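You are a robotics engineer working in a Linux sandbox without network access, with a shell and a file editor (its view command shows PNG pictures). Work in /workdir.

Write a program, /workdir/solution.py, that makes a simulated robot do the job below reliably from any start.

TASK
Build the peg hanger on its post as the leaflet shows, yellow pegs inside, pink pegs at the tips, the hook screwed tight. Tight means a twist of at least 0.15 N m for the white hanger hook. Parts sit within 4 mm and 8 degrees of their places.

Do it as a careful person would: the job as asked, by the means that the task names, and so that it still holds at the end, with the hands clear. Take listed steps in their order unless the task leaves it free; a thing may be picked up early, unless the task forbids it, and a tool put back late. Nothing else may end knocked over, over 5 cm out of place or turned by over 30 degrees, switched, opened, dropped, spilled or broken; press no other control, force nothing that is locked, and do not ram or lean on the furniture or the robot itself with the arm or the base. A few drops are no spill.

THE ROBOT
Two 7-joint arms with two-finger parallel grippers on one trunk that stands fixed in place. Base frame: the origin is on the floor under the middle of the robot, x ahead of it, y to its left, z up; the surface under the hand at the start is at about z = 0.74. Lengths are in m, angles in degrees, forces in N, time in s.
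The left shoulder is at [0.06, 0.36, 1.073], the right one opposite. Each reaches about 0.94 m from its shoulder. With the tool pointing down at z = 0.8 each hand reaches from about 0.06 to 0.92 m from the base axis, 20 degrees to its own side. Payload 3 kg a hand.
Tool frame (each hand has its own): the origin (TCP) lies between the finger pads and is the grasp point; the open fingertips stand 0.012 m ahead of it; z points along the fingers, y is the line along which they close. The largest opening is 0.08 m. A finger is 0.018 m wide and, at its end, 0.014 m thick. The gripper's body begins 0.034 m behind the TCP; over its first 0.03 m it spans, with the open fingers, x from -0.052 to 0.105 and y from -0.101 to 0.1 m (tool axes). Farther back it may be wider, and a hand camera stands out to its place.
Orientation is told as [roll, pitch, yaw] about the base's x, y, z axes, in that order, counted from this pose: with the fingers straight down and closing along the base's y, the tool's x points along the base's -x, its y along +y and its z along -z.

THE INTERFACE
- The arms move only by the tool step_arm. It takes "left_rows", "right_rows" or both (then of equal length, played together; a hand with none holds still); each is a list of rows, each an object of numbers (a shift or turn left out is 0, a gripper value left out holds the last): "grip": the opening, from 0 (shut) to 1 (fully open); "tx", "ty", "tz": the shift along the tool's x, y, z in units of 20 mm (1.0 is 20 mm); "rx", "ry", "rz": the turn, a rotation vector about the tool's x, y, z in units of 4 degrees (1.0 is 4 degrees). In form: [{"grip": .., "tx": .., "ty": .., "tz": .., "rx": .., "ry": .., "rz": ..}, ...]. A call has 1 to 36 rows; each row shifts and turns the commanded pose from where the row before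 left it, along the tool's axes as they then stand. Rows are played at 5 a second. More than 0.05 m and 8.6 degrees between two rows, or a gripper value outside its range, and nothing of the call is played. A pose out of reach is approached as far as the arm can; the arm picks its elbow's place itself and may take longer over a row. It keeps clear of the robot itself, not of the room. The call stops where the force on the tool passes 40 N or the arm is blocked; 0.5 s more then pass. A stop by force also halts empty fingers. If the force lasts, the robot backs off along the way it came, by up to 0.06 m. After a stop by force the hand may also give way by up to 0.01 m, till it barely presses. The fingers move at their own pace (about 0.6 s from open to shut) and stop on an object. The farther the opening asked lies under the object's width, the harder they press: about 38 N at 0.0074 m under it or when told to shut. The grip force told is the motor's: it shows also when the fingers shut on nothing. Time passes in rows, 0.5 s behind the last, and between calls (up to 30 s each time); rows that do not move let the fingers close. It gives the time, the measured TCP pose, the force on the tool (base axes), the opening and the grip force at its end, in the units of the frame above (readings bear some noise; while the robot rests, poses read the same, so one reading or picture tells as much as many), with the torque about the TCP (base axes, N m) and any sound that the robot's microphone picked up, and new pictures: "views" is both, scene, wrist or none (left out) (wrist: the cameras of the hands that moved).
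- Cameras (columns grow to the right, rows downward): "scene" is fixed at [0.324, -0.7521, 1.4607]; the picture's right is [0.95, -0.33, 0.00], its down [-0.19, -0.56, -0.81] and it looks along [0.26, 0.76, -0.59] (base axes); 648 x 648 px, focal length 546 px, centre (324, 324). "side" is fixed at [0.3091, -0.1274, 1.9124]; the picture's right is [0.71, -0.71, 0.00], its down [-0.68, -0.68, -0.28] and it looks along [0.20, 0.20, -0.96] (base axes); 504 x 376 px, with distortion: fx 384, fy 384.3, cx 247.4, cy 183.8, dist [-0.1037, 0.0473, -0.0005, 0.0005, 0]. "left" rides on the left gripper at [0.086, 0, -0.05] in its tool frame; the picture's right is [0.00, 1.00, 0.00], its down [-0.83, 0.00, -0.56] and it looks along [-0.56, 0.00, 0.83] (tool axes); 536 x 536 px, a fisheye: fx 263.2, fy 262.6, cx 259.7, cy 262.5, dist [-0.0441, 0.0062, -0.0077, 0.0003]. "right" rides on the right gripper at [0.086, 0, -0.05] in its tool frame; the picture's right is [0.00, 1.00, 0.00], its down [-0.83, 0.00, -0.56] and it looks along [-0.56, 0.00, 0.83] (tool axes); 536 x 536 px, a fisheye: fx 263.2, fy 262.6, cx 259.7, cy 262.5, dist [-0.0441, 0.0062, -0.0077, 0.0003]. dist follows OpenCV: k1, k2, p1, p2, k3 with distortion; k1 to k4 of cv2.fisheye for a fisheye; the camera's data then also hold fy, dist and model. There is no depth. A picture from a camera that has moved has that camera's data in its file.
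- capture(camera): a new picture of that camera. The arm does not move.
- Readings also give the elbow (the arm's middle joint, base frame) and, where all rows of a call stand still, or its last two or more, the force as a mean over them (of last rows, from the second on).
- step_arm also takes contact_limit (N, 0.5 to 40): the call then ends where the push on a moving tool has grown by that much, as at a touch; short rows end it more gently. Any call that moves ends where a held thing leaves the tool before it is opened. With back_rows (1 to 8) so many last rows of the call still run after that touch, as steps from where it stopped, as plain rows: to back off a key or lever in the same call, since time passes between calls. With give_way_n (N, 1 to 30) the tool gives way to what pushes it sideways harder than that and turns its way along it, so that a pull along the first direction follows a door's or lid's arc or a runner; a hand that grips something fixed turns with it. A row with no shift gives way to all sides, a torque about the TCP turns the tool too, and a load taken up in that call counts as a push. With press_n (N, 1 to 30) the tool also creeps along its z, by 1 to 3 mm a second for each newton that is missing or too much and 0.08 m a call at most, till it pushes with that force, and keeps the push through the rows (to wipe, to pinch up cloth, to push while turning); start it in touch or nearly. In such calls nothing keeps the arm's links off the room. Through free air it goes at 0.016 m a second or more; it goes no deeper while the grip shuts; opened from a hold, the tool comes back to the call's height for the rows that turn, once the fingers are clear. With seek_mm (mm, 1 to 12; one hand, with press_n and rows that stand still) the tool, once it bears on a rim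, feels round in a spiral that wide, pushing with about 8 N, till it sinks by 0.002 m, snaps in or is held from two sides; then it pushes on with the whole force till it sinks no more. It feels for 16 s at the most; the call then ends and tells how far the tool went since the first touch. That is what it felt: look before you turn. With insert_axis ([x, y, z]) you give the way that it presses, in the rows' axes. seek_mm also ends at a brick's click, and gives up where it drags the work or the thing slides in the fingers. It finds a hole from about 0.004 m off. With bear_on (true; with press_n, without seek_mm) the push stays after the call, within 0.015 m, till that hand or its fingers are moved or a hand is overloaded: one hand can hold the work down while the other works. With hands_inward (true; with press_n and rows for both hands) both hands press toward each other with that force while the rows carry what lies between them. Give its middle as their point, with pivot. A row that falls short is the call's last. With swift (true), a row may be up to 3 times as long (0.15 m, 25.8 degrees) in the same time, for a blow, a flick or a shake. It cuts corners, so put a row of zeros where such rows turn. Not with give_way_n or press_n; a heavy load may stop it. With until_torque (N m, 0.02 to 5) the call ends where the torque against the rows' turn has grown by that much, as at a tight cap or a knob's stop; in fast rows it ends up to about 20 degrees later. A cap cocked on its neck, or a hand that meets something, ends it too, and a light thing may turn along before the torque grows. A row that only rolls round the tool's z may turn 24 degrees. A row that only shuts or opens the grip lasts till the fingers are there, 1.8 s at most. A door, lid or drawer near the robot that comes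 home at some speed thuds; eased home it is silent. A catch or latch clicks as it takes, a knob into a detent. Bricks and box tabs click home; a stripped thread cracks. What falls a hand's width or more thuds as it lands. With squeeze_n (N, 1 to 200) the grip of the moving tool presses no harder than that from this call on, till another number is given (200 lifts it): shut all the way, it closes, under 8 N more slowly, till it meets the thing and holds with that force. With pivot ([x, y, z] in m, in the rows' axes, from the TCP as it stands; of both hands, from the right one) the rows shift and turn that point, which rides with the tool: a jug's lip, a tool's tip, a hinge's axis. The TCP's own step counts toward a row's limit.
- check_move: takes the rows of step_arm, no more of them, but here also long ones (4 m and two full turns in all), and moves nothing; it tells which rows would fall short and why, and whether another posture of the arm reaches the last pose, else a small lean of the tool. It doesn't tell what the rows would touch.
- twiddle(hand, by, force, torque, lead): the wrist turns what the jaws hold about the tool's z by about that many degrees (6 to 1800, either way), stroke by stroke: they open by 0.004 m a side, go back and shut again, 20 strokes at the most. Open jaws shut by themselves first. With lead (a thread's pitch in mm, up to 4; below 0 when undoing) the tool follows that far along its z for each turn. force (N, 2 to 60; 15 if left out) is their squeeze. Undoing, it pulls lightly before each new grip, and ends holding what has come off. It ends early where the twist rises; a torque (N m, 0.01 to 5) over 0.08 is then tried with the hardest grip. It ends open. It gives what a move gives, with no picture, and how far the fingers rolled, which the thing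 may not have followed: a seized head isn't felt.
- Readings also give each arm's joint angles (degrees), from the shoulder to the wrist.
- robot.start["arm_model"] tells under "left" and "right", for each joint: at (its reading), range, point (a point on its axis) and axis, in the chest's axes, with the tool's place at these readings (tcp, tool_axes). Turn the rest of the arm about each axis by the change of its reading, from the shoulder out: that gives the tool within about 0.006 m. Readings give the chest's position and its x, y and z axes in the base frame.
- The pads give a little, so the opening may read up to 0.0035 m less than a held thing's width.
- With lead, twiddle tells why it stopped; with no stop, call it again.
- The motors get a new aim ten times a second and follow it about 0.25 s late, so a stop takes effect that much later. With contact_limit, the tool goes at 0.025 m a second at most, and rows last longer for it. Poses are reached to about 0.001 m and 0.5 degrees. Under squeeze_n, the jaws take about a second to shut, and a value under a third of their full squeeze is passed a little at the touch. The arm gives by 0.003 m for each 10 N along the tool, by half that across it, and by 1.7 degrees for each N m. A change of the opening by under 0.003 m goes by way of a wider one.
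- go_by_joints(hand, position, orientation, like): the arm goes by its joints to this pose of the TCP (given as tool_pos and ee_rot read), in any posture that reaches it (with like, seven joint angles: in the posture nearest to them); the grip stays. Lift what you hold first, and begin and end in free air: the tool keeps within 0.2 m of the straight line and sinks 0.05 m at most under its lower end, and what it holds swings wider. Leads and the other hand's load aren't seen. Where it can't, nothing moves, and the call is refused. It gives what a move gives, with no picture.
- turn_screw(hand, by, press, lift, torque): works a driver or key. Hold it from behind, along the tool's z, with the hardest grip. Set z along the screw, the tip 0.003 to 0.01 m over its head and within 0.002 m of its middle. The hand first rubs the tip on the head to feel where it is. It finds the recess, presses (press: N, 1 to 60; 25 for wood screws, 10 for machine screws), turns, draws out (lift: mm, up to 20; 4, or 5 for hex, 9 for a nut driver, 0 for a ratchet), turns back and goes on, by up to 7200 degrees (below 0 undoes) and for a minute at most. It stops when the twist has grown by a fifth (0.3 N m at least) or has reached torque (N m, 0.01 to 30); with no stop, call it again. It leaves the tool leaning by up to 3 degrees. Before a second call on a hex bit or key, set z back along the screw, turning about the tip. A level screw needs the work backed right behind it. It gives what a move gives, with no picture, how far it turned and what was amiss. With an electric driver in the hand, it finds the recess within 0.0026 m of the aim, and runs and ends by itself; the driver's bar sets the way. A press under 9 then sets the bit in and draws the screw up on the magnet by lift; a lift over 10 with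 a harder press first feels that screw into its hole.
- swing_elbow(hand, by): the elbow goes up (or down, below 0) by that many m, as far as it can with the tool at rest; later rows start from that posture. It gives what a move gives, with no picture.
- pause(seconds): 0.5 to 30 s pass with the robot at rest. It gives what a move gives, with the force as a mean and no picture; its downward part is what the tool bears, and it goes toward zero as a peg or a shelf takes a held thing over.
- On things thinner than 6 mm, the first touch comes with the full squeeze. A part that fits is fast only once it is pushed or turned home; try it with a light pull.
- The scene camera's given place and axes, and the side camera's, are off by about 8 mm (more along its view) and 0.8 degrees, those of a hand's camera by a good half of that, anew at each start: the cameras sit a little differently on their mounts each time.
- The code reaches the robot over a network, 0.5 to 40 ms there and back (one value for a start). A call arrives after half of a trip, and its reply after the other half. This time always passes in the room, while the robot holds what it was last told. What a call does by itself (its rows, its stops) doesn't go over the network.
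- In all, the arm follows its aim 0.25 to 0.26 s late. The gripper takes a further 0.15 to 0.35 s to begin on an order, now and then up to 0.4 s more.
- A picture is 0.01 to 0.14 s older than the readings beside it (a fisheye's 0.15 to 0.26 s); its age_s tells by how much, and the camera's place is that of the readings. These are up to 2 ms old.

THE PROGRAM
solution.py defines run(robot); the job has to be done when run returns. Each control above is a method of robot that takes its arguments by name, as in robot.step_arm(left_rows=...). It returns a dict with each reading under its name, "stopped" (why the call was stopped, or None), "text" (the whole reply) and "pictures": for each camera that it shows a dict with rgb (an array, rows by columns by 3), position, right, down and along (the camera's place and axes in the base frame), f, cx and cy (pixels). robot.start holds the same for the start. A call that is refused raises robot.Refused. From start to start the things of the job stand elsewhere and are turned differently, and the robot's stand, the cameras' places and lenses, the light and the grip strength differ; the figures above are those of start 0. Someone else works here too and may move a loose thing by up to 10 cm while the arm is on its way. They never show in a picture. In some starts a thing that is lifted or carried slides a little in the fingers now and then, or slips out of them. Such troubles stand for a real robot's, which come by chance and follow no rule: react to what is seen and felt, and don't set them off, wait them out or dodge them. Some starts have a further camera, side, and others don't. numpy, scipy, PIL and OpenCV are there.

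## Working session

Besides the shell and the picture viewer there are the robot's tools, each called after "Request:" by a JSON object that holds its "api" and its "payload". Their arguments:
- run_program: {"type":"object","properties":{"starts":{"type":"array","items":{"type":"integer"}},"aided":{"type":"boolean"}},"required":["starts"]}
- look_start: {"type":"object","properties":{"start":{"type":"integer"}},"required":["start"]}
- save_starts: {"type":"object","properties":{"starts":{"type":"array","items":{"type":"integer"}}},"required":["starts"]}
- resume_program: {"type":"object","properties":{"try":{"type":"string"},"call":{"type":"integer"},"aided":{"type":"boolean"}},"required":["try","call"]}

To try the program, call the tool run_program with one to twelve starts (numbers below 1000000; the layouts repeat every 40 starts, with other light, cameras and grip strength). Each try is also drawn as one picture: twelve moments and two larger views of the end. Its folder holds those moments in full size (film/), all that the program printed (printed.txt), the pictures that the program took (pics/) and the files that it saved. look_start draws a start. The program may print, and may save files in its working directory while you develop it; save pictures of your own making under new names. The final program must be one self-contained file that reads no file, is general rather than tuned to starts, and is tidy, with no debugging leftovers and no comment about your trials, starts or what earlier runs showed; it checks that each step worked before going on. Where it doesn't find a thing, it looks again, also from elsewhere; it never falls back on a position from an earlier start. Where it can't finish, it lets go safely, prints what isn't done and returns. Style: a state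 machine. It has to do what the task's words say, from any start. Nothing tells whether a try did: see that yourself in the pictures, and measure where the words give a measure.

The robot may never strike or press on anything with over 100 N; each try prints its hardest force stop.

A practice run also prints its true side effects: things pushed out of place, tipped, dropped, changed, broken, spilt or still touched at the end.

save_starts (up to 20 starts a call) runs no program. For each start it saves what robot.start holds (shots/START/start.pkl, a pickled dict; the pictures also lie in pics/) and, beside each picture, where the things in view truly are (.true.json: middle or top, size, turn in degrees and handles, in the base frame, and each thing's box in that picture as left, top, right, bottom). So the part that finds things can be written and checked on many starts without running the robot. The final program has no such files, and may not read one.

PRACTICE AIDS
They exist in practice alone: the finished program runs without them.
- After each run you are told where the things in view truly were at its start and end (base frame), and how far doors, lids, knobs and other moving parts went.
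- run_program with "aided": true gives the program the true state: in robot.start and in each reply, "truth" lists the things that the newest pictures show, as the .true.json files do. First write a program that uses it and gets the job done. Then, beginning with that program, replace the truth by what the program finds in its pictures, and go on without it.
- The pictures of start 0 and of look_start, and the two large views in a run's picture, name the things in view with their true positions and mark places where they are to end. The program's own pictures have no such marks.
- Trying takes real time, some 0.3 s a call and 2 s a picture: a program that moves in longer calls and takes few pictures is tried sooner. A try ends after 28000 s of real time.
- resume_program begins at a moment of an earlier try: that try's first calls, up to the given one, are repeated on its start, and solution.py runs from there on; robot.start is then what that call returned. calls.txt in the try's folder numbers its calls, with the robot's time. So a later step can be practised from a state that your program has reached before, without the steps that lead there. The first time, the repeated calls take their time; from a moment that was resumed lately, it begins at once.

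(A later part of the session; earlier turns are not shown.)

```bash
cd /workdir; cat src/40_hand.py
```

```text
# ---------------------------------------------------------------- the hands

ROW_KEYS = ("tx", "ty", "tz", "rx", "ry", "rz")
FULL_OPENING = 0.08
REACH = (0.26, 0.708)
ROLL_LIMIT = 152


class Dropped(Setback):
    """The held part has left the fingers."""


class Rig:
    """The robot and its newest readings."""

    def __init__(self, robot):
        self.robot, self.readings = robot, robot.start

    def call(self, control, **arguments):
        try:
            self.readings = getattr(self.robot, control)(**arguments)
        except self.robot.Refused as refusal:
            raise Setback(f"{control} was refused: {refusal}") from None
        return self.readings["stopped"]


class Linkage:
    """An arm's joints. Like the robot, it follows a path with the least joint motion."""

    def __init__(self, model, chest):
        self.zero, self.ranges = np.array(model["at"]), np.array(model["range"])
        self.points, self.axes = carried(chest, model["point"]), unit(np.array(model["axis"]) @ chest[:3, :3].T)
        self.tool = chest @ framed(model["tcp"], model["tool_axes"])

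    def frames(self, joints):
        """The tool's pose, the joints' places and the Jacobian."""
        moved, points, axes = EYE, [], []
        for point, axis, angle in zip(self.points, self.axes, joints - self.zero):
            points.append(carried(moved, point))
            axes.append(moved[:3, :3] @ axis)
            moved = moved @ shift(*point) @ turn(*axis * angle) @ shift(*-point)
        tool = moved @ self.tool
        return tool, np.array(points), np.c_[np.cross(axes, spot(tool) - points), axes].T

    def follow(self, joints, pose):
        for share in (0.5, 1, 1):
            tool, _, jacobian = self.frames(joints)
            miss = np.r_[spot(pose) - spot(tool), np.radians(rotation_of(pose @ inverse(tool)))]
            step = jacobian.T @ np.linalg.solve(jacobian @ jacobian.T + 1e-4 * np.eye(6), miss)
            joints = joints + share * np.degrees(step)
        return joints

    def swings(self, joints, way):
        """The postures that the elbow passes as it swings one way with the tool at rest."""
        tool, postures, last = self.frames(joints)[0], [], way * np.array([1, 0, -1, 0, 1, 0, 0])
        for _ in range(10):
            idle = np.linalg.svd(self.frames(joints)[2])[2][-1]
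            last = idle * np.sign(idle @ last)
            joints = self.follow(joints + 15 * last, tool)
            postures.append(joints)
        return postures

    def unease(self, joints, poses, wall):
        """Over 1 where, along the poses, the elbow leans far, nears the wall or a joint nears its end."""
        worst = 0.0
        for pose in poses:
            joints = self.follow(joints, pose)
            shoulder, elbow, wrist = self.frames(joints)[1][[0, 3, 4]]
            side = unit(np.cross(wrist - shoulder, [0, 0, 1]))
            lean = abs(side @ (elbow - shoulder)) / (norm(np.cross(elbow - shoulder, unit(wrist - shoulder))) + 0.03)
            spare = np.delete(np.minimum(joints - self.ranges[:, 0], self.ranges[:, 1] - joints), 3).min()
            worst = max(worst, lean / 0.45, abs(joints[[0, 2]]).max() / 95, (20 - spare) / 12,
                        (elbow[1] - wall + 0.16) / 0.045)
        return worst


class Hand:
    """One arm with its gripper and camera. The aim is the pose last asked of it."""

    def __init__(self, rig, side):
        self.rig, self.side = rig, side
        self.sign = 1 if side == "left" else -1
        start = rig.readings
        self.linkage = Linkage(start["arm_model"][side], framed(start["chest position"], start["chest axes"]))
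        self.shoulder = self.linkage.points[0]
        self.mount, self.wood, self.aim = MOUNT, None, self.pose
        self.load, self.hold, self.tare, self.active = None, None, np.zeros(3), True

    def reading(self, name):
        return np.array(self.rig.readings[f"{self.side}_{name}"])

    @property
    def pose(self):
        pose = shift(*self.reading("tool_pos"))
        pose[:3, :3] = Rotation.from_euler("xyz", self.reading("ee_rot"), degrees=True).as_matrix()
        return pose @ DOWN

    @property
    def width(self):
        return float(self.reading("gripper_width"))

    @property
    def force(self):
        """The force on the tool; a steady mean if the hand has just rested."""
        return self.reading("mean force" if f"{self.side}_mean force" in self.rig.readings else "wrist_force")

    def wrist(self, tool):
        """Where the wrist is for a tool pose, and the last joint's turn from mid-range."""
        axis = tool[:3, 2]
        knuckle = spot(tool) - 0.2104 * axis
        ray = knuckle - self.shoulder
        outward = unit(ray - (ray @ axis) * axis)
        roll = np.degrees(np.arctan2(-outward @ tool[:3, 1], -outward @ tool[:3, 0]))
        return knuckle - 0.088 * outward, wrapped(roll + 45 * self.sign)

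    def strain(self, tool):
        """Zero for an easy pose, growing toward the arm's limits, infinite beyond them."""
        wrist, roll = self.wrist(tool)
        stretch = norm(wrist - self.shoulder)
        if not REACH[0] < stretch < REACH[1] or abs(roll) > ROLL_LIMIT:
            return np.inf
        return max(0.0, stretch - REACH[1] + 0.04) / 0.02 + max(0.0, abs(roll) - ROLL_LIMIT + 20) / 20

    def within_reach(self, tool):
        wrist, roll = self.wrist(tool)
        return REACH[0] - 0.01 < norm(wrist - self.shoulder) < REACH[1] + 0.006 and abs(roll) < ROLL_LIMIT + 8

    def attitude(self, tool):
        """A pose as position, lean and a heading that is counted within the wrist's range."""
        hinge = np.cross([0, 0, -1], tool[:3, 2])
        lean = unit(hinge) * lean_of(tool @ DOWN)
        heading = yaw_of(turn(*-lean) @ tool @ DOWN)
        ray = spot(tool) - self.shoulder
        expected = np.degrees(np.arctan2(ray[1], ray[0])) + self.wrist(tool)[1] - 45 * self.sign
        return np.r_[spot(tool), lean, expected + wrapped(heading - expected)]

    def line(self, start, end, stride=0.04, twist=7.5):
        """The poses along the straight way from one pose to another."""
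        states = self.attitude(start), self.attitude(end)
        change = states[1] - states[0]
        count = int(max(norm(change[:3]) / stride, np.hypot(norm(change[3:6]), change[6]) / twist) + 0.999)
        return [shift(*state[:3]) @ turn(*state[3:6]) @ turn(z=state[6]) @ DOWN
                for state in np.linspace(*states, max(count, 1) + 1)[1:]]

    def play(self, poses, opening=None, **options):
        """Goes through the poses; returns why it was stopped, if it was."""
        for done in range(0, len(poses), 36):
            rows = []
            for pose in poses[done:done + 36]:
                step = inverse(self.aim) @ pose
                rows.append(dict(zip(ROW_KEYS, np.r_[spot(step) / 0.02, rotation_of(step) / 4].round(5).tolist())))
                self.aim = pose
            if opening is not None:
                rows[0]["grip"] = float(opening / FULL_OPENING)
            stopped = self.rig.call("step_arm", **{self.side + "_rows": rows}, **options)
            distance, angle = apart(self.aim, self.pose)
            if not stopped and (distance > 4 * MM or angle > 1.5): log("  SHORT", round(distance / MM, 1), round(angle, 1), [l[:150] for l in self.rig.readings["text"].split("\n") if not l.startswith(("left_", "right_", "chest", "time"))])  #DEV
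            if stopped or distance > 4 * MM or angle > 1.5:
                self.aim = self.pose
            self.check_load()
            if stopped:
                return stopped
        return None

    def check_load(self):
        if self.load is not None and self.width < 4 * MM:
            raise Dropped(f"the {self.load.shape.name} slipped out")

    def fly(self, poses, opening=None):
        """Goes through poses in free air."""
        stopped = self.play(poses, opening)
        if stopped or apart(self.pose, poses[-1])[0] > 0.012:
            raise Setback(f"the {self.side} hand did not arrive ({stopped})")

    def go(self, goal, opening=None, stride=0.04):
        self.fly(self.line(self.aim, goal, stride), opening)

    def travel(self, space, goal, opening=None):
        """Goes to a goal by a free way, and stops to set the elbow where it would drift too far."""
        width = opening or self.width
        corners = [self.aim, *space.route(self, goal, width)]
        poses = [pose for start, end in zip(corners, corners[1:]) for pose in self.line(start, end)]

        def unease(joints, count):
            return self.linkage.unease(joints, [self.aim, *poses, raised(goal, -0.04)][:count + 2], space.walls[1])

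        def roomy(pose):
            return space.travel_gap(self, pose, width) > 0.02

        while poses:
            joints, count = self.reading("joint angles"), len(poses)
            if unease(joints, count) > 1:
                count = next((n for n in range(6 if roomy(self.aim) else 1, count) if roomy(poses[n - 1])), count)
                if roomy(self.aim) and unease(joints, count + 2) > 1:
                    self.swing_elbow(lambda posture: unease(posture, count + 4))
            self.fly(poses[:count], opening)
            del poses[:count]

    def swing_elbow(self, unease):
        joints = self.reading("joint angles")
        swings = [self.linkage.swings(joints, way) for way in (1, -1)]
        options = [swing[:count] for swing in swings for count in range(1, len(swing) + 1)]
        best = min([[joints]] + options, key=lambda postures: unease(postures[-1]) + 0.02 * len(postures))
        log("swing", self.side, len(best), round(unease(joints), 2), round(unease(best[-1]), 2))  #DEV
        for posture in best[::-3][::-1]:
            self.rig.call("go_by_joints", hand=self.side, like=posture.tolist(),
                          position=self.reading("tool_pos").tolist(), orientation=self.reading("ee_rot").tolist())
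        self.aim = self.pose

    def feel(self, goal, stride, limit):
        """Goes to a goal unless it touches something on the way; returns whether it did."""
        return self.play(self.line(self.aim, goal, stride), contact_limit=limit) is not None

    def corrected(self, target, point):
        """The aim that brings a point of the tool most of the way to where it is at the target."""
        miss = carried(target, point) - carried(self.pose, point)
        skew = rotation_of(target @ inverse(self.pose))
        pivot = shift(*carried(self.aim, point))
        return shift(*miss * [0.8, 0.8, 1]) @ pivot @ turn(*0.7 * skew) @ inverse(pivot) @ self.aim

    def settle(self, target, point=(0, 0, 0), tolerance=0.35 * MM):
        for _ in range(4):
            miss = carried(target, point) - carried(self.pose, point)
            if norm(miss * [1, 1, 0.3]) < tolerance and apart(target, self.pose)[1] < 0.6:
                break
            self.play(self.line(self.aim, self.corrected(target, point)))

    def slide(self, target, point, heights, limit):
        """Goes to each of these heights (mm) over a target, which gives way to a push from the side.

        Returns whether something stopped it.
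        """
        for height in heights:
            miss, push = carried(self.pose, point) - carried(target, point), (self.force - self.tare) * [1, 1, 0]
            if norm(push) > 2:
                target = shift(*unit(push) * (unit(push) @ miss + 0.15 * MM * norm(push))) @ target
            stride = MM if abs(miss[2] / MM - height) < 8.5 else 3 * MM
            touched = self.feel(self.corrected(raised(target, height * MM), point), stride, limit)
            log("    slide", round(height, 1), ((carried(self.pose, point) - carried(target, point)) / MM).round(1), (self.force - self.tare).round(1), touched)  #DEV
            if touched or abs(self.force[2] - self.tare[2]) > limit + 1:
                return True
        return False

    def roll(self, angle, stride, **options):
        """Turns about the tool's axis, clockwise as seen from behind; returns whether it was stopped."""
        angles = np.linspace(0, angle, int(abs(angle) / stride + 0.999) + 1)[1:]
        return self.play([self.aim @ turn(z=angle) for angle in angles], **options) is not None

    def seek(self):
        """Feels round for the way in, then pushes home."""
        down = (self.aim[:3, :3].T @ [0, 0, -1]).tolist()
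        self.rig.call("step_arm", **{self.side + "_rows": [{}] * 3}, press_n=3, seek_mm=3, insert_axis=down)
        self.aim = self.pose
        self.check_load()

    def grip(self, opening):
        self.rig.call("step_arm", **{self.side + "_rows": [{"grip": float(opening / FULL_OPENING)}]})

    def rest(self):
        self.rig.call("pause", seconds=0.5)
        self.check_load()

    def look(self):
        self.rest()
        if self.load is not None:
            self.load.pose = self.pose @ self.hold
        view = View(self.rig.robot.capture(camera=self.side)["pictures"][self.side], self)
        if self.wood is None:
            self.wood = view.wood
        return view
```

```bash
cd /workdir; cat src/50_plan.py
```

```text
# ---------------------------------------------------------------- the room

def find_wall(view, axis, along, across):
    """The foot of a wall: where the wood gives way to a bluer tone."""
    points = np.full((len(along), len(across), 3), TABLE)
    points[..., axis], points[..., 1 - axis] = along[:, None], across
    seen = view.shows(points.reshape(-1, 3)).reshape(points.shape[:2])
    rows = seen.mean(1) > 0.4
    blue = np.percentile(np.where(seen, sample(view.tone, view.project(points))[..., 2], 9), 20, axis=1)[rows]
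    wood = blue < (np.median(blue[:40]) + np.median(blue[-15:])) / 2
    return along[rows][wood].max() if wood.any() else along[-1]


def find_leaflet(views, low, high):
    """Where between two lines of y a leaflet stands, white within its edges and less so around them."""
    ring = np.concatenate([np.linspace(start, end, 10, False)
                           for start, end in zip(oblong(2, 2), np.roll(oblong(2, 2), 1, 0))])
    probes = np.concatenate([stacked(ring * np.add([148.5, 210], margin) + [148.5, 0], [0])
                             for margin in (-9, -22, 9, 22)])
    poses = [shift(x, y, TABLE) @ turn(z=yaw) for x in np.arange(0.74, 1.0, 0.012)
             for y in np.arange(low, high, 0.015) for yaw in range(-15, 16, 3)]
    points = np.array([carried(pose @ SHEET, probes * MM) for pose in poses])
    signs = np.repeat([1, -1], len(probes) // 2)
    scores = sum(view.likeness("white", view.project(points)) @ signs for view in views)
    return fit(LEAFLET, poses[scores.argmax()], views, (8, 8, 3, 0, 0, 2))


# ---------------------------------------------------------------- keeping clear

HAND_BULK = np.array([[[-31, -104, -120], [31, 104, -60]], [[-56, -21, -88], [-28, 21, -43]],
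                      [[72, -21, -89], [113, 21, -42]], [[28, -8, -103], [82, 8, -63]],
                      [[-47, -47, -260], [47, 47, -117]], [[-26, -96, -165], [26, 96, -117]]]) * MM
WRIST_RADIUS = 0.085
FINGERS = slice(-6, None)


@functools.cache
def hand_boxes(millimetres):
    """The hand as boxes; the last six are the fingers, with room to spare sideways."""
    boxes = np.r_[HAND_BULK, gripper_shape(millimetres * MM).boxes()]
    boxes[FINGERS] += np.array([[-1, -1, 0], [1, 1, 0]]) * MM
    return boxes


class Space:
    """The free space between the walls (x of the back one, y of the left one) and some things."""

    def __init__(self, walls, things):
        self.walls = walls
        self.points = np.concatenate([np.zeros((0, 3))] + [thing.points() for thing in things])

    def box_gaps(self, boxes, pose):
        """Each box's distance from the nearest thing or wall, and its height over the table."""
        middles = carried(pose, boxes.mean(1))
        spans = np.ptp(boxes, axis=1) / 2 @ abs(pose[:3, :3]).T
        low, high = middles - spans, middles + spans
        gaps = np.minimum((self.walls - high[:, :2]).min(1), 0.03)
        near = self.points[((self.points > low.min(0) - 0.03) & (self.points < high.max(0) + 0.03)).all(1)]
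        if len(near):
            local = carried(inverse(pose), near)
            outside = np.maximum(np.maximum(boxes[:, None, 0] - local, local - boxes[:, None, 1]), 0)
            gaps = np.minimum(gaps, np.sqrt(np.einsum("bpk,bpk->bp", outside, outside).min(1)))
        return gaps, low[:, 2] - TABLE

    def hand_gaps(self, hand, tool, opening):
        """The room around the fingers and around the rest of the hand."""
        gaps = np.minimum(*self.box_gaps(hand_boxes(round(opening / MM)), tool))
        wrist = hand.wrist(tool)[0]
        around = min((self.walls - wrist[:2]).min(), norm(self.points - wrist).min(initial=1)) - WRIST_RADIUS
        return gaps[FINGERS].min(), min(gaps[:-6].min(), around)

    def crowding(self, hand, tool, opening):
        """What it costs to come straight down to a tool pose; infinite where it cannot be done."""
        least = 1.0
        for height in (0, 0.02, 0.05, 0.08):
            fingers, body = self.hand_gaps(hand, raised(tool, height), opening)
            least = min(least, body)
            if fingers < 0.5 * MM or least < 3 * MM or hand.strain(raised(tool, height)) == np.inf:
                return np.inf
        return 3 * max(0.0, 1 - least / 0.012)

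    def travel_gap(self, hand, tool, opening):
        gap = min(self.hand_gaps(hand, tool, opening))
        if hand.load is not None:
            gap = min(gap, np.minimum(*self.box_gaps(hand.load.shape.boxes(), tool @ hand.hold)).min())
        return gap

    def route(self, hand, goal, opening):
        """The corners of a free way from the hand's aim to a goal."""
        start = hand.aim
        ends = [(end, self.travel_gap(hand, end, opening)) for end in (start, goal)]
        checked = {}

        def free(one, other):
            key = one.tobytes(), other.tobytes()
            if key not in checked:
                checked[key] = all(passable(pose) for pose in hand.line(one, other, 0.02, 10)[::-1])
            return checked[key]

        def passable(pose):
            wanted = min([0.012] + [gap - MM + 0.1 * apart(end, pose)[0] for end, gap in ends])
            return hand.within_reach(pose) and self.travel_gap(hand, pose, opening) >= max(wanted, 0.2 * MM)

        far = norm(spot(goal)[:2] - spot(start)[:2]) > 0.07
        ways = [out + back[::-1] for out in self.exits(hand, start, far) for back in self.exits(hand, goal, far)]
        ways.sort(key=lambda way: norm(np.diff([spot(pose) for pose in way], axis=0)).sum())
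        for way in ways[:600]:
            legs = sorted(zip(way, way[1:]), key=lambda leg: norm(spot(leg[0]) - spot(leg[1])))
            if all(free(*leg) for leg in legs):
                return way[1:]
        raise Setback(f"no free way for the {hand.side} hand")

    def exits(self, hand, pose, far):
        """Short ways out of a pose: straight up, or first to one side."""
        lowest = self.box_gaps(hand_boxes(0), pose)[1].min() - 0.025
        if hand.load is not None:
            lowest = min(lowest, self.box_gaps(hand.load.shape.boxes(), pose @ hand.hold)[1].min())
        least = max(0.0, 0.08 - lowest) if far else 0.0
        ways = [[pose, raised(pose, least + more)] if least + more else [pose]
                for more in (0, 0.025, 0.05, 0.08, 0.12, 0.18)]
        for x, y in polygon(0.13, 6):
            aside = shift(x, y) @ pose
            ways += [[pose, aside, raised(aside, least + more)] for more in (0.03, 0.12)]
            ways.append([pose, raised(pose, least + 0.05), raised(aside, least + 0.12)])
        return ways


# ---------------------------------------------------------------- grasps

Grasp = collections.namedtuple("Grasp", "tool width cost")
Move = collections.namedtuple("Move", "cost hand part grasp seat goal")
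SPARE_OPENING = 11 * MM


def tip_depth(tilt):
    """How far the fingertips reach below the grasp point (mm)."""
    return 12 * np.cos(np.radians(tilt)) + 9.5 * abs(np.sin(np.radians(tilt)))


def from_above(x, z, heading, tilt, width, cost=0.0):
    tool = shift(x * MM, 0, z * MM) @ turn(z=heading) @ DOWN @ turn(y=tilt)
    return Grasp(tool, width * MM, cost + abs(tilt) / 15 + (tilt / 40) ** 2)


@functools.cache
def grasps_of(shape):
    tilts = (0, 10, -10, 20, -20, 30, -30, 40, -40)
    if shape is HUB:
        tabs = [from_above(36, 20 + tip_depth(tilt), heading, tilt, 6, 3) for heading in (0, 180) for tilt in tilts]
        return ([from_above(0, 36.5 + tip_depth(tilt), heading, tilt, 11.4)
                 for heading in range(0, 360, 20) for tilt in tilts]
                + [grasp._replace(tool=turn(z=yaw) @ grasp.tool) for grasp in tabs for yaw in range(0, 360, 60)])
    if shape is ARM:
        bar = [from_above(x, 1.5 + tip_depth(tilt), heading, tilt, 16, (x - 25) / 50 + 0.5 * (heading == 0))
               for x in (25, 45, 70, 95, 112) for heading in (0, 180) for tilt in tilts]
        return bar + [from_above(0.1, 11.3 + tip_depth(tilt), heading, tilt, 21, 1.5)
                      for heading in (90, 270) for tilt in tilts]
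    if shape is HOOK:
        flat = [from_above(0, RING, heading, tilt, 8.7) for heading in (0, 180) for tilt in tilts]
        return ([grasp._replace(tool=grasp.tool @ shift(z=-21.5 * MM)) for grasp in flat]
                + [from_above(0, RING + 2, heading, tilt, 50.1, 3) for heading in (90, 270) for tilt in tilts])
    return [from_above(0, 1.3 + tip_depth(tilt), heading, tilt, *((20.2, 0.7) if heading % 180 else (14, 0)))
            for heading in (0, 90, 180, 270) for tilt in (*tilts[:7], 5, -5, 15, -15)]


def best_move(walls, things, offers, goals, grasps):
    """The cheapest way for one hand to take one of the offered parts to one of the goals.

    Offers are (cost, hand, part) and goals are (cost, seat, pose of the part).
    """
    options = []
    for (price, hand, part), grasp in itertools.product(offers, grasps):
        taking = price + grasp.cost + hand.strain(part.pose @ grasp.tool)
        if taking < np.inf:
            options += [Move(taking + cost + hand.strain(goal @ grasp.tool), hand, part, grasp, seat, goal)
                        for cost, seat, goal in goals]
    spaces = {part: Space(walls, [thing for thing in things if thing is not part]) for _, _, part in offers}
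    known, best = {}, None

    def crowding(move, pose):
        tool = pose @ move.grasp.tool
        key = move.hand, tool.tobytes()
        if key not in known:
            known[key] = spaces[move.part].crowding(move.hand, tool, move.grasp.width + SPARE_OPENING)
        return known[key]

    for move in sorted(options, key=lambda move: move.cost):
        bound = np.inf if best is None else best.cost
        if move.cost >= bound:
            break
        cost = move.cost + crowding(move, move.part.pose)
        if cost < bound and cost + crowding(move, move.goal) < bound:
            best = move._replace(cost=cost + crowding(move, move.goal))
    return best
```

```bash
cd /workdir; cat src/55_model.py
```

```text
# ---------------------------------------------------------------- what is where

STEPS = {HUB: 1, ARM: 6, HOOK: 1, PEGS["yellow"]: 6, PEGS["pink"]: 6}
PEG_DEPTH = 58.5
HOOK_LOOSE, HOOK_TIGHT = 47.2, 38.0
ON_HANGER = (0.7, 1, 0.5, 0.3, 0.5, 1.5)


class Seat:
    """A place on a parent. A part is engaged over the last stretch of its way down, the depth."""

    def __init__(self, parent, place, depth):
        self.parent, self.place, self.depth = parent, place, depth * MM

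    @property
    def pose(self):
        return self.place if self.parent is None else self.parent.pose @ self.place

    def poses(self, shape):
        """The upright poses in which a part fits."""
        upright = shift(*spot(self.pose)) @ turn(z=yaw_of(self.pose))
        return [upright @ turn(z=yaw) for yaw in range(0, 360, 30 if shape is HOOK else shape.period)]


class Bench:
    """The room, the post, the rack, the parts and their seats, as far as they are known."""

    def __init__(self):
        self.walls, self.post, self.rack = np.array([2.0, 2.0]), None, None
        self.leaflets, self.parts, self.holes = [], [], []
        self.seats = {shape: [] for shape in STEPS}

    def things(self, *but):
        everything = self.post, self.rack, *self.leaflets, *self.parts
        return [thing for thing in everything if thing is not None and thing not in but]

    def space(self, *but):
        return Space(self.walls, self.things(*but))

    def around(self, part):
        """The things that may hide some of a part."""
        return [thing for thing in self.things(part) if norm(thing.middle - part.middle) < 0.2]

    def built(self, shape):
        return [part for part in self.parts if part.shape is shape and part.seat in self.seats[shape]]

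    def loose(self, shape):
        return [part for part in self.parts if part.shape is shape and part.seat not in self.seats[shape]]

    def vacant(self, seats):
        return [seat for seat in seats if all(part.seat is not seat for part in self.parts)]

    def next_shape(self):
        return next((shape for shape, count in STEPS.items() if len(self.built(shape)) < count), None)

    def set_post(self, pose):
        self.post = Part(POST, pose)
        self.seats[HUB] = [Seat(self.post, shift(z=77.6 * MM) @ turn(z=30), 10.4)]

    def set_rack(self, pose):
        self.rack = Part(RACK, pose)
        self.holes = [Seat(self.rack, hole, PEG_DEPTH) for hole in HOLES]

    def put(self, part, seat):
        """Notes where a part sits, and the seats that it offers once it is built in."""
        part.seat = seat
        for seats in self.seats.values():
            seats[:] = [other for other in seats if other.parent is not part]
        if part in self.built(HUB):
            self.seats[ARM] = [Seat(part, turn(z=yaw) @ shift(36 * MM, 0, 18 * MM), 18) for yaw in range(0, 360, 60)]
            self.seats[HOOK] = [Seat(part, shift(z=HOOK_LOOSE * MM), 2.5)]
        if part in self.built(ARM):
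            for colour, x in SLOTS.items():
                self.seats[PEGS[colour]].append(Seat(part, shift(x * MM, 0, 9.8 * MM), PEG_DEPTH))

    def move(self, part, pose):
        """Gives a part a new pose; what sits in it goes along."""
        for other in self.parts:
            if other.seat is not None and other.seat.parent is part:
                self.move(other, pose @ inverse(part.pose) @ other.pose)
        part.pose = pose

    def refit(self, part, views, spreads, least=SURE):
        """Corrects a part's pose from the views; returns whether they show it."""
        axes = shift(*spot(part.pose)) @ turn(z=yaw_of(part.pose))
        pose, match = fit(part.shape, part.pose, views, spreads, COARSE, self.around(part), axes, 3)
        log("  refit", part.shape.name, say(pose), "moved", np.round(np.multiply(apart(pose, part.pose), [1000, 1]), 1), "match", round(match, 2))  #DEV
        if match > least:
            self.move(part, pose)
        return match > least

    def rack_top(self):
        return rack_top_shape(tuple(not self.vacant([hole]) for hole in self.holes))

    def refit_rack(self, view):
        others = [thing for thing in self.around(self.rack) if thing.seat not in self.holes]
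        pose, match = fit(self.rack_top(), self.rack.pose, [view], (3, 3, 0.3, 0, 0, 2), COARSE, others, rounds=3)
        log("  rack", say(pose), "moved", np.round(np.multiply(apart(pose, self.rack.pose), [1000, 1]), 1), "match", round(match, 2))  #DEV
        if match > SURE:
            self.move(self.rack, pose)
        return match > SURE

    def follow_hanger(self, view):
        """Notes how the hanger has turned within its play on the post."""
        hub, arms = self.built(HUB)[0], self.built(ARM)
        face = stacked(np.concatenate([oblong(4, 14, x) for x in (30, 42, 78, 90, 118)]), [9.8]) * MM
        points = carried(inverse(hub.pose), np.concatenate([carried(arm.pose, face) for arm in arms]))
        poses = [hub.pose @ turn(z=yaw) for yaw in np.arange(-9, 9.1, 0.5)]
        scores = [view.likeness("blue", view.project(carried(pose, points))[None]).sum() for pose in poses]
        self.move(hub, poses[gaussian_filter1d(scores, 1.5).argmax()])
        return [arm for arm in arms if self.refit(arm, [view], ON_HANGER, 0.6)]

    def twist(self, arms):
        """By how much these arms stand turned, counterclockwise, from their places."""
        tips = [carried(inverse(self.seats[HUB][0].pose) @ arm.pose, [SLOTS["pink"] * MM, 0, 0]) for arm in arms]
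        angles = [wrapped(np.degrees(np.arctan2(y, x)), 60) for x, y, _ in tips]
        log("  twist", np.round(angles, 1))  #DEV
        return (max(angles) + min(angles)) / 2 if angles else 0.0

    def thread_left(self):
        """How far the hook still stands above the arms (mm)."""
        return (spot(self.built(HOOK)[0].pose) - spot(self.built(HUB)[0].pose))[2] / MM - HOOK_TIGHT

    def measure_room(self, left, right):
        """Finds the walls and the leaflets in the two hands' views from their lookouts."""
        self.walls = np.array([find_wall(right[-1], 0, np.arange(0.8, 1.3, 0.002), np.arange(-0.4, -0.08, 0.01)),
                               find_wall(left[-1], 1, np.arange(0.3, 0.8, 0.002), np.arange(0.5, 0.9, 0.01))])
        found = find_leaflet(left + right, -0.1, 0.3), find_leaflet(right, -0.9, -0.5)
        self.leaflets = [Part(LEAFLET, pose) for pose, _ in found]
        log("room", self.walls, [(say(pose), round(match, 2)) for pose, match in found])  #DEV

    def take_stock(self, views):
        """Adds what the views show of the rack and of the loose parts."""
        low, high = (0.3, -0.5), np.minimum(self.walls - 0.02, 1.05)
        if self.rack is None:
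            found = [item for view in views for item in search(view, rack_top_shape((True,) * 12), low, high, self.things())]
            if found:
                self.set_rack(max(found, key=first)[1])
        for hole in self.vacant(self.holes):
            self.read_hole(hole, views)
        for shape in (HUB, HOOK, ARM):
            seated = [part for part in self.parts if part.seat is not None]
            missing = STEPS[shape] - sum(part.shape is shape for part in seated)
            if missing > 0:
                fixed = [thing for thing in self.things() if thing.shape is not shape or thing in seated]
                found = [item for view in views for item in search(view, shape, low, high, fixed, most=missing)]
                self.merge(shape, found, missing)

    def read_hole(self, hole, views):
        for view in sorted(views, key=lambda view: norm(spot(view.camera) - spot(hole.pose))):
            top = carried(hole.pose, stacked(np.r_[oblong(17, 11), oblong(17, 0), oblong(0, 11)], [9.6]) * MM)
            if view.shows(top).all():
                shares = {colour: view.likeness(colour, view.project(top)[None]).mean() for colour in PEGS}
                colour = max(shares, key=shares.get)
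                if shares[colour] > -0.4:
                    self.parts.append(Part(PEGS[colour], hole.pose, hole))
                return

    def merge(self, shape, found, most):
        """Keeps the best of the new finds and, where they leave room, the parts known before."""
        known = [part for part in self.parts if part.shape is shape and part.seat is None]
        ranked = [(merit, Part(shape, pose)) for merit, pose in found] + [(0.42, part) for part in known]
        kept = []
        for merit, part in sorted(ranked, key=lambda item: -item[0]):
            if merit > 0.36 and all(norm(part.middle - other.middle) > 0.025 for other in kept):
                kept.append(part)
        self.parts = [part for part in self.parts if part not in known] + kept[:most]


# ---------------------------------------------------------------- what to move next

class Planner:
    """Picks the hand, the part, the grasp and the seat for the next move."""

    def __init__(self, bench, hands):
        self.bench, self.hands = bench, hands

    def next_move(self, shape):
        parts = sorted(self.bench.loose(shape), key=self.distance)
        seats = self.bench.vacant(self.bench.seats[shape])
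        if shape in PEGS.values():
            moves = [self.direct(parts, [seat]) for seat in seats]
            for seat, move in zip(seats, moves):
                relay = move is None and self.relayed(parts, [seat], self.bench.vacant(self.bench.holes + seats))
                if relay:
                    return relay
            return max(filter(None, moves), key=lambda move: move.cost, default=None)
        for part in parts:
            move = self.direct([part], seats) or self.relayed([part], seats, self.table_seats(part))
            if move:
                return self.rescue(move) or move
        return None

    def distance(self, part):
        return norm(part.middle[:2] - self.bench.post.middle[:2])

    def direct(self, parts, seats, surcharges=None, ignored=()):
        if not parts:
            return None
        shape = parts[0].shape
        offers = [(0.5 * (not hand.active) + 4 * min(self.distance(part), 0.25), hand, part)
                  for hand in self.hands for part in parts]
        goals = [(self.hindrance(seat, parts) if surcharges is None else surcharges[seat], seat, pose)
                 for seat in seats for pose in seat.poses(shape)]
        return best_move(self.bench.walls, self.bench.things(*ignored), offers, goals, grasps_of(shape))

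    def relayed(self, parts, seats, stops):
        """A move to a stop from which the part can be taken on to one of the seats."""
        shape, onward = parts[0].shape, {}
        for stop in stops:
            move = stop not in seats and self.direct([Part(shape, stop.pose)], seats, ignored=parts[:1] * (len(parts) == 1))
            if move:
                onward[stop] = move.cost + 2 * (stop in self.bench.seats[shape])
        return self.direct(parts, list(onward), onward)

    def rescue(self, move):
        """A move that first gets a part out of a corner in which this move would shut it."""
        placed = Part(move.part.shape, move.goal)
        for part in self.bench.parts:
            if part.seat is None and part is not move.part and self.distance(part) < 0.3 and move.seat.parent:
                space = Space(self.bench.walls, self.bench.things(part, move.part) + [placed])
                if not any(space.crowding(hand, part.pose @ grasp.tool, grasp.width + SPARE_OPENING) < 1.5
                           for grasp in grasps_of(part.shape) for hand in self.hands):
                    stops = self.table_seats(part)
                    rescue = self.direct([part], stops, dict.fromkeys(stops, 0.0))
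                    if rescue:
                        return rescue
        return None

    def hindrance(self, seat, parts):
        """How much an arm in this seat would be in the way of the arms that still lie around."""
        if parts[0].shape is not ARM:
            return 0.0
        middle = carried(seat.pose, ARM.middle)[:2]
        return sum(4 * max(0.0, 1 - norm(other.middle[:2] - middle) / 0.2)
                   for other in self.bench.loose(ARM) if other not in parts)

    def table_seats(self, part):
        """A few roomy places on the table."""
        points = self.bench.space(part).points[:, :2]
        places = np.mgrid[0.43:0.76:0.04, -0.15:0.41:0.04].reshape(2, -1).T
        gaps = np.array([norm(points - place).min() for place in places])
        gaps = np.minimum(gaps, (self.bench.walls - places).min(1) - 0.06)
        gaps = np.minimum(gaps, norm(places - self.bench.post.middle[:2]) - 0.12)
        chosen = []
        for index in np.argsort(0.1 * abs(places[:, 1] - 0.1) - np.minimum(gaps, 0.12)):
            if gaps[index] > 0.075 and len(chosen) < 4 and all(norm(places[index] - other) > 0.09 for other in chosen):
                chosen.append(places[index])
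        centred = shift(*-part.shape.middle[:2])
        return [Seat(None, shift(*place, TABLE) @ turn(z=yaw) @ centred, 0)
                for place in chosen for yaw in (range(0, 360, 60) if part.shape is ARM else [0])]
```

```bash
cd /workdir; cat src/60_job.py; ls dev; cat dev/harness.py dev/build.py dev/lib.py
```

```text
# ---------------------------------------------------------------- the job

PARKS = {"left": shift(0.30, 0.36, 1.15) @ DOWN, "right": shift(0.30, -0.40, 1.15) @ DOWN}
LOOKOUTS = ((0.5, 0.28, 1.12, 0), (0.66, 0.28, 1.1, 0), (0.5, -0.2, 1.12, 0), (0.66, -0.2, 1.1, 0))
HOVER = 0.045
TIGHT = 0.35
RING_OPENING = 0.07
IN_HAND = (0.7, 0.4, 2.5, 0.7, 2, 1.5)


class Job:
    """Each state is a method that returns the next state."""

    def __init__(self, robot):
        self.rig, self.bench = Rig(robot), Bench()
        self.hands = [Hand(self.rig, side) for side in PARKS]
        self.hand, self.planner = self.hands[0], Planner(self.bench, self.hands)
        self.overview, self.move, self.tight, self.tries = [], None, False, 0

    def run(self, state):
        while state is not None:
            checkpoint(self, state)  #DEV
            state = state()

    def use(self, hand):
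        """Makes a hand the working one and parks the other."""
        for other in self.hands:
            if other is not hand and other.active:
                self.hand = other
                self.travel(PARKS[other.side])
            other.active = other is hand
        self.hand = hand

    def travel(self, goal, opening=None):
        self.hand.travel(self.bench.space(self.hand.load), goal, opening)

    def survey(self):
        for x, y, z, heading in LOOKOUTS:
            self.use(self.hands[y < 0])
            self.travel(shift(x, y, z) @ turn(z=heading) @ DOWN, FULL_OPENING)
            self.overview.append(self.hand.look())
        self.bench.measure_room(self.overview[:2], self.overview[2:])
        found = [item for view in self.overview for item in search(view, POST, (0.4, -0.3), (0.95, 0.45))]
        self.bench.set_post(max(found, key=first)[1])
        return self.calibrate

    def calibrate(self):
        post = self.bench.post
        for hand in self.hands[::-1]:
            self.use(hand)
            views = []
            for heading, height, tilt in ((80, 0.96, 0), (0, 0.92, 15), (0, 0.97, -15), (-80, 0.93, 0), (-170, 0.94, 0)):
                ray = (post.middle - hand.shoulder)[:2]
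                above = shift(*spot(post.pose)[:2] - 0.04 * unit(ray), height)
                tool = above @ turn(z=np.degrees(np.arctan2(ray[1], ray[0])) + hand.sign * heading) @ DOWN @ turn(y=tilt)
                while hand.strain(tool) == np.inf:
                    tool = shift(*-0.01 * unit(ray)) @ tool
                self.travel(tool)
                views.append(hand.look())
            post.pose, match = calibrate(hand, post.pose, views)
        self.bench.take_stock(self.overview)
        return self.choose

    def choose(self):
        shape = self.bench.next_shape()
        if self.bench.built(HOOK) and not self.tight:
            return self.reach_hook
        if shape is None:
            return None
        self.move = self.planner.next_move(shape)
        if self.move is None:
            raise Setback(f"no way to bring a {shape.name}")
        log("move", self.move.hand.side, self.move.part.shape.name, say(self.move.part.pose), "->", say(self.move.goal), "cost", round(self.move.cost, 1), "grasp", say(self.move.grasp.tool))  #DEV
        return self.approach

    def approach(self):
        _, hand, part, grasp, _, _ = self.move
        self.use(hand)
        expected = part.pose
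        self.travel(raised(expected @ grasp.tool, HOVER), grasp.width + SPARE_OPENING)
        view, racked = hand.look(), part.seat in self.bench.holes
        if racked and not self.bench.refit_rack(view):
            raise Setback("the rack is not where it was")
        if not self.bench.refit(part, [view], (0.6, 0.6, 0.3, 0, 0, 1.4) if racked else (3, 3, 0.4, 0, 0, 3)):
            raise Setback(f"the {part.shape.name} is not where it was")
        hand.tare = hand.force
        distance, angle = apart(expected, part.pose)
        return self.grasp if distance < 5 * MM and angle < 5 else self.choose

    def grasp(self):
        _, hand, part, grasp, _, _ = self.move
        self.take(part, grasp)
        depth = 0.0 if part.seat is None else part.seat.depth
        self.bench.put(part, None)
        if hand.feel(raised(hand.aim, depth + 0.012), 5 * MM, 6):
            raise Setback(f"the {part.shape.name} does not come free")
        self.tries = 0
        return self.carry

    def take(self, part, grasp):
        hand, tool = self.hand, part.pose @ grasp.tool
        hand.go(hand.corrected(raised(tool, 0.8 * HOVER), (0, 0, 0)))
        if hand.feel(hand.corrected(raised(tool, 2 * MM), (0, 0, 0)), 5 * MM, 4):
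            raise Setback(f"the fingers touched something beside the {part.shape.name}")
        hand.settle(tool, tolerance=0.5 * MM)
        hand.grip(0.0)
        log("  grip", hand.width, (hand.force - hand.tare).round(1))  #DEV
        if not -3.5 * MM < hand.width - grasp.width < 2 * MM:
            raise Setback(f"the fingers missed the {part.shape.name}")
        hand.load, hand.hold = part, inverse(grasp.tool)

    def carry(self):
        _, hand, _, _, seat, goal = self.move
        self.travel(raised(goal @ inverse(hand.hold), seat.depth + 0.018))
        return self.insert

    def sight(self):
        """Looks at the load and its seat; returns the tool's pose with the load seated."""
        _, hand, part, _, seat, goal = self.move
        view = hand.look()
        hand.tare = hand.force
        pose, match = fit(part.shape, part.pose, [view], IN_HAND, COARSE, (), hand.pose, 4)
        log("  hold", np.round(np.r_[spot(inverse(hand.pose) @ pose @ inverse(hand.hold)) / MM, rotation_of(inverse(hand.pose) @ pose @ inverse(hand.hold))], 1), round(match, 2))  #DEV
        if match < SURE:
            raise Setback(f"the {part.shape.name} sits badly in the fingers")
        part.pose, hand.hold = pose, inverse(hand.pose) @ pose
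        if part.shape in PEGS.values() and seat.parent is not None:
            self.bench.refit(seat.parent, [view], ON_HANGER, 0.4)
        return min(seat.poses(part.shape), key=lambda pose: apart(pose, goal)[1]) @ inverse(hand.hold)

    def insert(self):
        _, hand, part, _, seat, _ = self.move
        target = self.sight()
        foot, entry = carried(hand.hold, part.shape.foot), seat.depth / MM
        hand.lower(target, foot, [entry + 8, entry + 4], 4, 4)
        hand.settle(raised(target, (entry + 2.5) * MM), foot)

        def height():
            return (carried(hand.pose, foot) - carried(target, foot))[2]

        if not (hand.lower(target, foot, [entry - 4], 1, 3)
                or hand.lower(target, foot, np.arange(3, entry - 4, 12)[::-1], 3, 4)):
            hand.lower(target, foot, [-1], 1, 3)
        log("  inserted to", round(height() / MM, 1))  #DEV
        if height() > 2 * MM and part.shape not in PEGS.values():
            hand.seek()
            log("  sought to", round(height() / MM, 1))  #DEV
        if height() < 2 * MM:
            return self.release
        hand.go(raised(hand.aim, seat.depth + 0.018 - height()))
        self.tries += 1
        if self.tries > 3:
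            raise Setback(f"the {part.shape.name} does not go in")
        return self.insert

    def let_go(self, opening):
        hand = self.hand
        hand.load.pose, hand.load = hand.pose @ hand.hold, None
        hand.grip(opening)
        hand.go(raised(hand.aim, HOVER), stride=0.015)

    def release(self):
        _, hand, part, grasp, seat, _ = self.move
        self.let_go(grasp.width + SPARE_OPENING)
        view = hand.look()
        if part.shape is ARM and seat.parent is not None:
            self.bench.refit(seat.parent, [view], (0.3, 0.3, 0.3, 0.2, 0.2, 1.5))
        if self.tight:
            self.bench.follow_hanger(view)
        self.bench.refit(part, [view], (1, 1, 1.5, 1, 2, 2))
        log("  seated", say(inverse(seat.pose) @ part.pose))  #DEV
        self.bench.put(part, seat)
        return self.choose

    def ring_grasp(self, hand):
        """The upright grasp of the hook that leaves the most room to turn it clockwise."""
        pose = self.bench.built(HOOK)[0].pose
        upright = shift(*spot(pose)) @ turn(z=yaw_of(pose))
        tools = [upright @ grasp.tool for grasp in grasps_of(HOOK) if grasp.cost == 0]
        return min(tools, key=lambda tool: abs(hand.wrist(tool)[1] - ROLL_LIMIT + 100))

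    def reach_hook(self):
        self.use(min(self.hands, key=lambda hand: hand.strain(raised(self.ring_grasp(hand), HOVER))))
        self.travel(raised(self.ring_grasp(self.hand), HOVER), RING_OPENING)
        if self.hand.feel(raised(self.hand.aim, -HOVER), 5 * MM, 4):
            raise Setback("the fingers touched something beside the hook")
        self.tries = 0
        return self.grip_hook

    def grip_hook(self):
        hand, hook = self.hand, self.bench.built(HOOK)[0]
        if not self.bench.refit(hook, [hand.look()], (1, 1, 1.5, 1, 1, 3), 0.4):
            raise Setback("the hook is not where it was")
        hand.tare = hand.force
        hand.settle(self.ring_grasp(hand), tolerance=0.4 * MM)
        hand.grip(0.0)
        if not 6 * MM < hand.width < 11 * MM:
            raise Setback("the fingers missed the hook")
        hand.load, hand.hold = hook, inverse(hand.pose) @ hook.pose
        return self.centre if self.tight else self.stroke

    def stroke(self):
        hand, left = self.hand, self.bench.thread_left()
        angle = min(180, hand.wrist(hand.pose)[1] + ROLL_LIMIT - 15)
        log("  stroke", round(left, 1), round(angle))  #DEV
        if hand.roll(angle, 15 if left > 2.5 else 5, press_n=3, until_torque=0.2):
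            for _ in range(8):
                hand.roll(1.5, 1.5)
                log("    torque", hand.reading("ft_torque"))  #DEV
                if hand.reading("ft_torque")[2] > TIGHT:
                    self.tight = True
                    hand.roll(-5, 2.5)
                    return self.centre
        hand.load.pose, hand.load = hand.pose @ hand.hold, None
        hand.aim = hand.pose
        hand.grip(RING_OPENING)
        hand.roll(hand.wrist(hand.aim)[1] - hand.wrist(self.ring_grasp(hand))[1], 23)
        return self.grip_hook

    def centre(self):
        """Turns the hanger by its hook to the middle of its play."""
        hand = self.hand
        for _ in range(4):
            view = hand.look()
            hook = hand.load.pose
            twist = self.bench.twist(self.bench.follow_hanger(view))
            hand.load.pose = hook
            if abs(twist) < 0.4:
                break
            hand.roll(twist, 2)
        self.let_go(RING_OPENING)
        return self.choose


def run(robot):
    job = Job(robot)
    job.run(job.survey)
a.png
b.png
base.py
build.py
col.py
fit0.py
g1.py
harness.py
ik.py
layouts.pkl
lib.py
m_left0.png
m_left1.png
m_right0.png
m_right1.png
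m_scene0.png
m_scene1.png
o1.py
p0.pkl
post.py
s1.txt
s2.txt
sim.py
simall.sh
t1.py
t2.py
t3.py
t4.py
t5.py
t6.py
t7.py
t8.py
t9.py
view.py
why.py
x_a.py
x_b.py
x_survey.py


# ================= DEV HARNESS =================
import pickle, time as _time, os as _os, traceback as _tb
_LOG = []
_N = {"calls": 0, "views": 0}
_RIG = [None]
def say(T): return f'{(spot(T)*1000).round(1)} {Rotation.from_matrix(T[:3,:3]).as_euler("ZYX",degrees=True).round(1)}'
def log(*a):
    t = _RIG[0].readings["time_s"] if _RIG[0] else 0
    with open("log.txt", "a") as f: print(f"[{t:6.1f} c{_N['calls']} v{_N['views']}]", *a, file=f)
_call = Rig.call
def _call2(self, control, **k):
    _RIG[0] = self
    r = _call(self, control, **k); _N["calls"] += 1
    if r: log("  STOPPED", str(r)[:200])
    for l in self.readings["text"].split("\n"):
        if "sound" in l.lower() or "heard" in l.lower(): log("  SOUND", l[:200])
    return r
Rig.call = _call2
_vinit = View.__init__
def _vinit2(self, picture, hand):
    _vinit(self, picture, hand); _N["views"] += 1; _N["calls"] += 1; self.number = _N["views"]
    d = {k: v for k, v in picture.items() if k != "rgb"}
    d.update(png=cv2.imencode(".png", picture["rgb"])[1], tool=hand.pose, width=hand.width, side=hand.side, mount=hand.mount, wood=hand.wood)
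    pickle.dump(d, open(f"view_{_N['views']:03d}.pkl", "wb"))
View.__init__ = _vinit2

import io as _io, base64 as _b64, zlib as _zlib
def _shapes(): return {s.name: s for s in (POST, HUB, ARM, HOOK, RACK, LEAFLET, *PEGS.values())}
_CLASSES = lambda: {k: v for k, v in globals().items() if isinstance(v, type) and v.__module__ == Job.__module__}
class _P(pickle.Pickler):
    def persistent_id(self, o):
        if isinstance(o, Shape) and _shapes().get(o.name) is o: return ("shape", o.name)
        if isinstance(o, Rig): return ("rig", "")
        if isinstance(o, View): return ("view", "")
        if o is EYE: return ("eye", "")
        if isinstance(o, type) and _CLASSES().get(o.__name__) is o: return ("class", o.__name__)
def checkpoint(job, state):
    log("STATE", state.__name__)
    f = _io.BytesIO(); _P(f).dump((job, state.__name__)); open(f"state_{_N['calls']:04d}_{state.__name__}.pkl", "wb").write(f.getvalue())
def restore(robot, data, calls):
    rig = Rig(robot); _RIG[0] = rig; _N["calls"] = calls
    class U(pickle.Unpickler):
        def persistent_load(self, p): return {"shape": _shapes().get(p[1]), "rig": rig, "view": None, "eye": EYE, "class": _CLASSES().get(p[1])}[p[0]]
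    job, name = U(_io.BytesIO(_zlib.decompress(_b64.b64decode(data)))).load()
    job.overview = []
    fresh = Job.__new__(Job)
    return job, name
import glob,sys,re,base64,zlib
def source(dev=True):
    t=''.join(open(f).read() for f in sorted(glob.glob('/workdir/src/*.py')))
    if not dev: t=''.join(l for l in t.splitlines(True) if not l.rstrip().endswith('#DEV'))
    return t
if __name__=='__main__':
    # final | dev [extra.py] [state.pkl]
    if sys.argv[1]=='final': t=source(False)
    else:
        t=source(True)+open('/workdir/dev/harness.py').read()
        for a in sys.argv[1:]:
            if a.endswith('.pkl'):
                n=int(re.search(r'state_(\d+)',a).group(1))
                t+=f'\n_DATA={base64.b64encode(zlib.compress(open(a,"rb").read()))!r}\ndef resumed(robot): return restore(robot,_DATA,{n})\ndef run(robot):\n    job,name=resumed(robot); job.run(getattr(job,name))\n'
        for a in sys.argv[1:]:
            if a.endswith('.py'): t+=open(a).read()
    open('/workdir/solution.py','w').write(t); compile(t,'solution.py','exec'); print(len(t.splitlines()),'lines')
import sys,pickle,glob,json,time,types
sys.path.insert(0,'/workdir/dev')
import build
for _f in sorted(glob.glob('/workdir/src/*.py')): exec(compile(open(_f).read(),_f,'exec'))
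def rpy_pose(p,rpy):
    T=shift(*p);T[:3,:3]=Rotation.from_euler('xyz',rpy,degrees=True).as_matrix();return T@DOWN
def fake(pic,read,h,mount=None,wood=None):
    hand=types.SimpleNamespace(pose=rpy_pose(read[h+'_tool_pos'],read[h+'_ee_rot']),width=read[h+'_gripper_width'],mount=MOUNT if mount is None else mount,wood=wood,side=h)
    return View(pic,hand)
def start_views(k):
    s=pickle.load(open(f'/workdir/shots/{k}/start.pkl','rb'))
    return {h:fake(s['pictures'][h],s,h) for h in('left','right')}
def truth(k):
    out={}
    for f in glob.glob(f'/workdir/shots/{k}/pics/*.true.json'):
        for t in json.load(open(f))['things']: out[(t['name'],tuple(t['centre']))]=t
    return list(out.values())
def true_part(t):
    T=shift(*t['centre'])@turn(z=t['yaw']);n=t['name']
    if 'hub' in n: return Part(HUB,T@shift(z=-.025))
    if 'arm' in n: return Part(ARM,T@shift(-.0558,0,-.01))
    return Part(PEGS[n.split()[0]],T@shift(z=.0245))
def old_views(run):
    p=pickle.load(open('/workdir/dev/p0.pkl','rb'));out=[]
    for f in sorted(glob.glob(run+'/shot_*.pkl')):
        d=pickle.load(open(f,'rb'));h=d['cam']
        v=fake(d,d['read'],h,nudged(MOUNT,[p[h[0]+k] for k in 'xyzabc']));v.name=d['name'];out.append(v)
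    return out
def overlay(view,shape,pose,size=440,pad=14,others=(),text=''):
    eye=carried(inverse(pose),spot(view.camera));P,T=shape.outline(eye);W=carried(pose,P)
    ok=~shape.hides(P,eye,-.15*MM)&view.shows(W)
    for o in others: ok&=~o.hides(W,spot(view.camera),0.)
    allp=view.project(W);uv=allp[ok];b=uv if len(uv) else allp
    c=(b.min(0)+b.max(0))/2;r=(b.max(0)-b.min(0)).max()/2+pad;k=size/2/r
    A=np.array([[-k,0,size/2+k*c[0]],[0,-k,size/2+k*c[1]]]);im=cv2.warpAffine(view.image[:,:,::-1].astype(np.uint8),A,(size,size),flags=cv2.INTER_CUBIC)
    for q in uv: cv2.circle(im,tuple(int(v) for v in (A[:,:2]@q+A[:,2])*16),18,(0,0,255) if shape.colour!='pink' else (0,255,0),-1,cv2.LINE_AA,4)
    cv2.putText(im,text,(4,16),0,.5,(0,0,0),3);cv2.putText(im,text,(4,16),0,.5,(0,255,0),1)
    return im
def grid(ims,n,f='/workdir/dev/a.png'):
    ims=list(ims)
    while len(ims)%n: ims.append(0*ims[0])
    cv2.imwrite(f,np.vstack([np.hstack(ims[i:i+n]) for i in range(0,len(ims),n)]))
def say(T): return f'{(spot(T)*1000).round(1)} {Rotation.from_matrix(T[:3,:3]).as_euler("ZYX",degrees=True).round(1)}'
def load_view(f,mount=None):
    d=pickle.load(open(f,'rb'));d['rgb']=cv2.imdecode(d['png'],1)
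    hand=types.SimpleNamespace(pose=d['tool'],width=d['width'],mount=d['mount'] if mount is None else mount,wood=d['wood'],side=d['side'])
    return View(d,hand)
def run_views(run): return [load_view(f) for f in sorted(glob.glob(run+'/view_*.pkl'))]
def plot(x,ys,ylim,title='',size=(220,200),marks=()):
    im=np.full((size[1],size[0],3),255,np.uint8);X=lambda v:(v-x[0])/(x[-1]-x[0])*size[0];Y=lambda v:(ylim[1]-v)/(ylim[1]-ylim[0])*size[1]
    cv2.line(im,(0,int(Y(0))),(size[0],int(Y(0))),(200,200,200));cv2.rectangle(im,(0,0),(size[0]-1,size[1]-1),(150,150,150))
    for m in marks: cv2.line(im,(int(X(m)),0),(int(X(m)),size[1]),(0,200,0))
    for y,c in zip(ys,((0,0,0),(0,0,255),(255,0,0),(0,160,0))):
        ok=np.isfinite(y);cv2.polylines(im,[np.int32(np.c_[X(np.asarray(x)),Y(np.asarray(y))][ok]*16)],False,c,1,cv2.LINE_AA,4)
    cv2.putText(im,title,(3,14),0,.45,(0,0,0),1);return im

LOG=[]
def log(*a): LOG.append(a)
def load_state(f):
    import io
    shapes={s.name:s for s in (POST,HUB,ARM,HOOK,RACK,LEAFLET,*PEGS.values())}
    class U(pickle.Unpickler):
        def persistent_load(self,p): return {'shape':shapes.get(p[1]),'rig':None,'view':None,'eye':EYE,'class':globals().get(p[1])}[p[0]]
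    return U(open(f,'rb')).load()[0]
def state_at(run,call):
    return load_state(max(f for f in glob.glob(run+'/state_*.pkl') if int(f.split('state_')[1][:4])<=call))
def checkpoint(*a): pass
```

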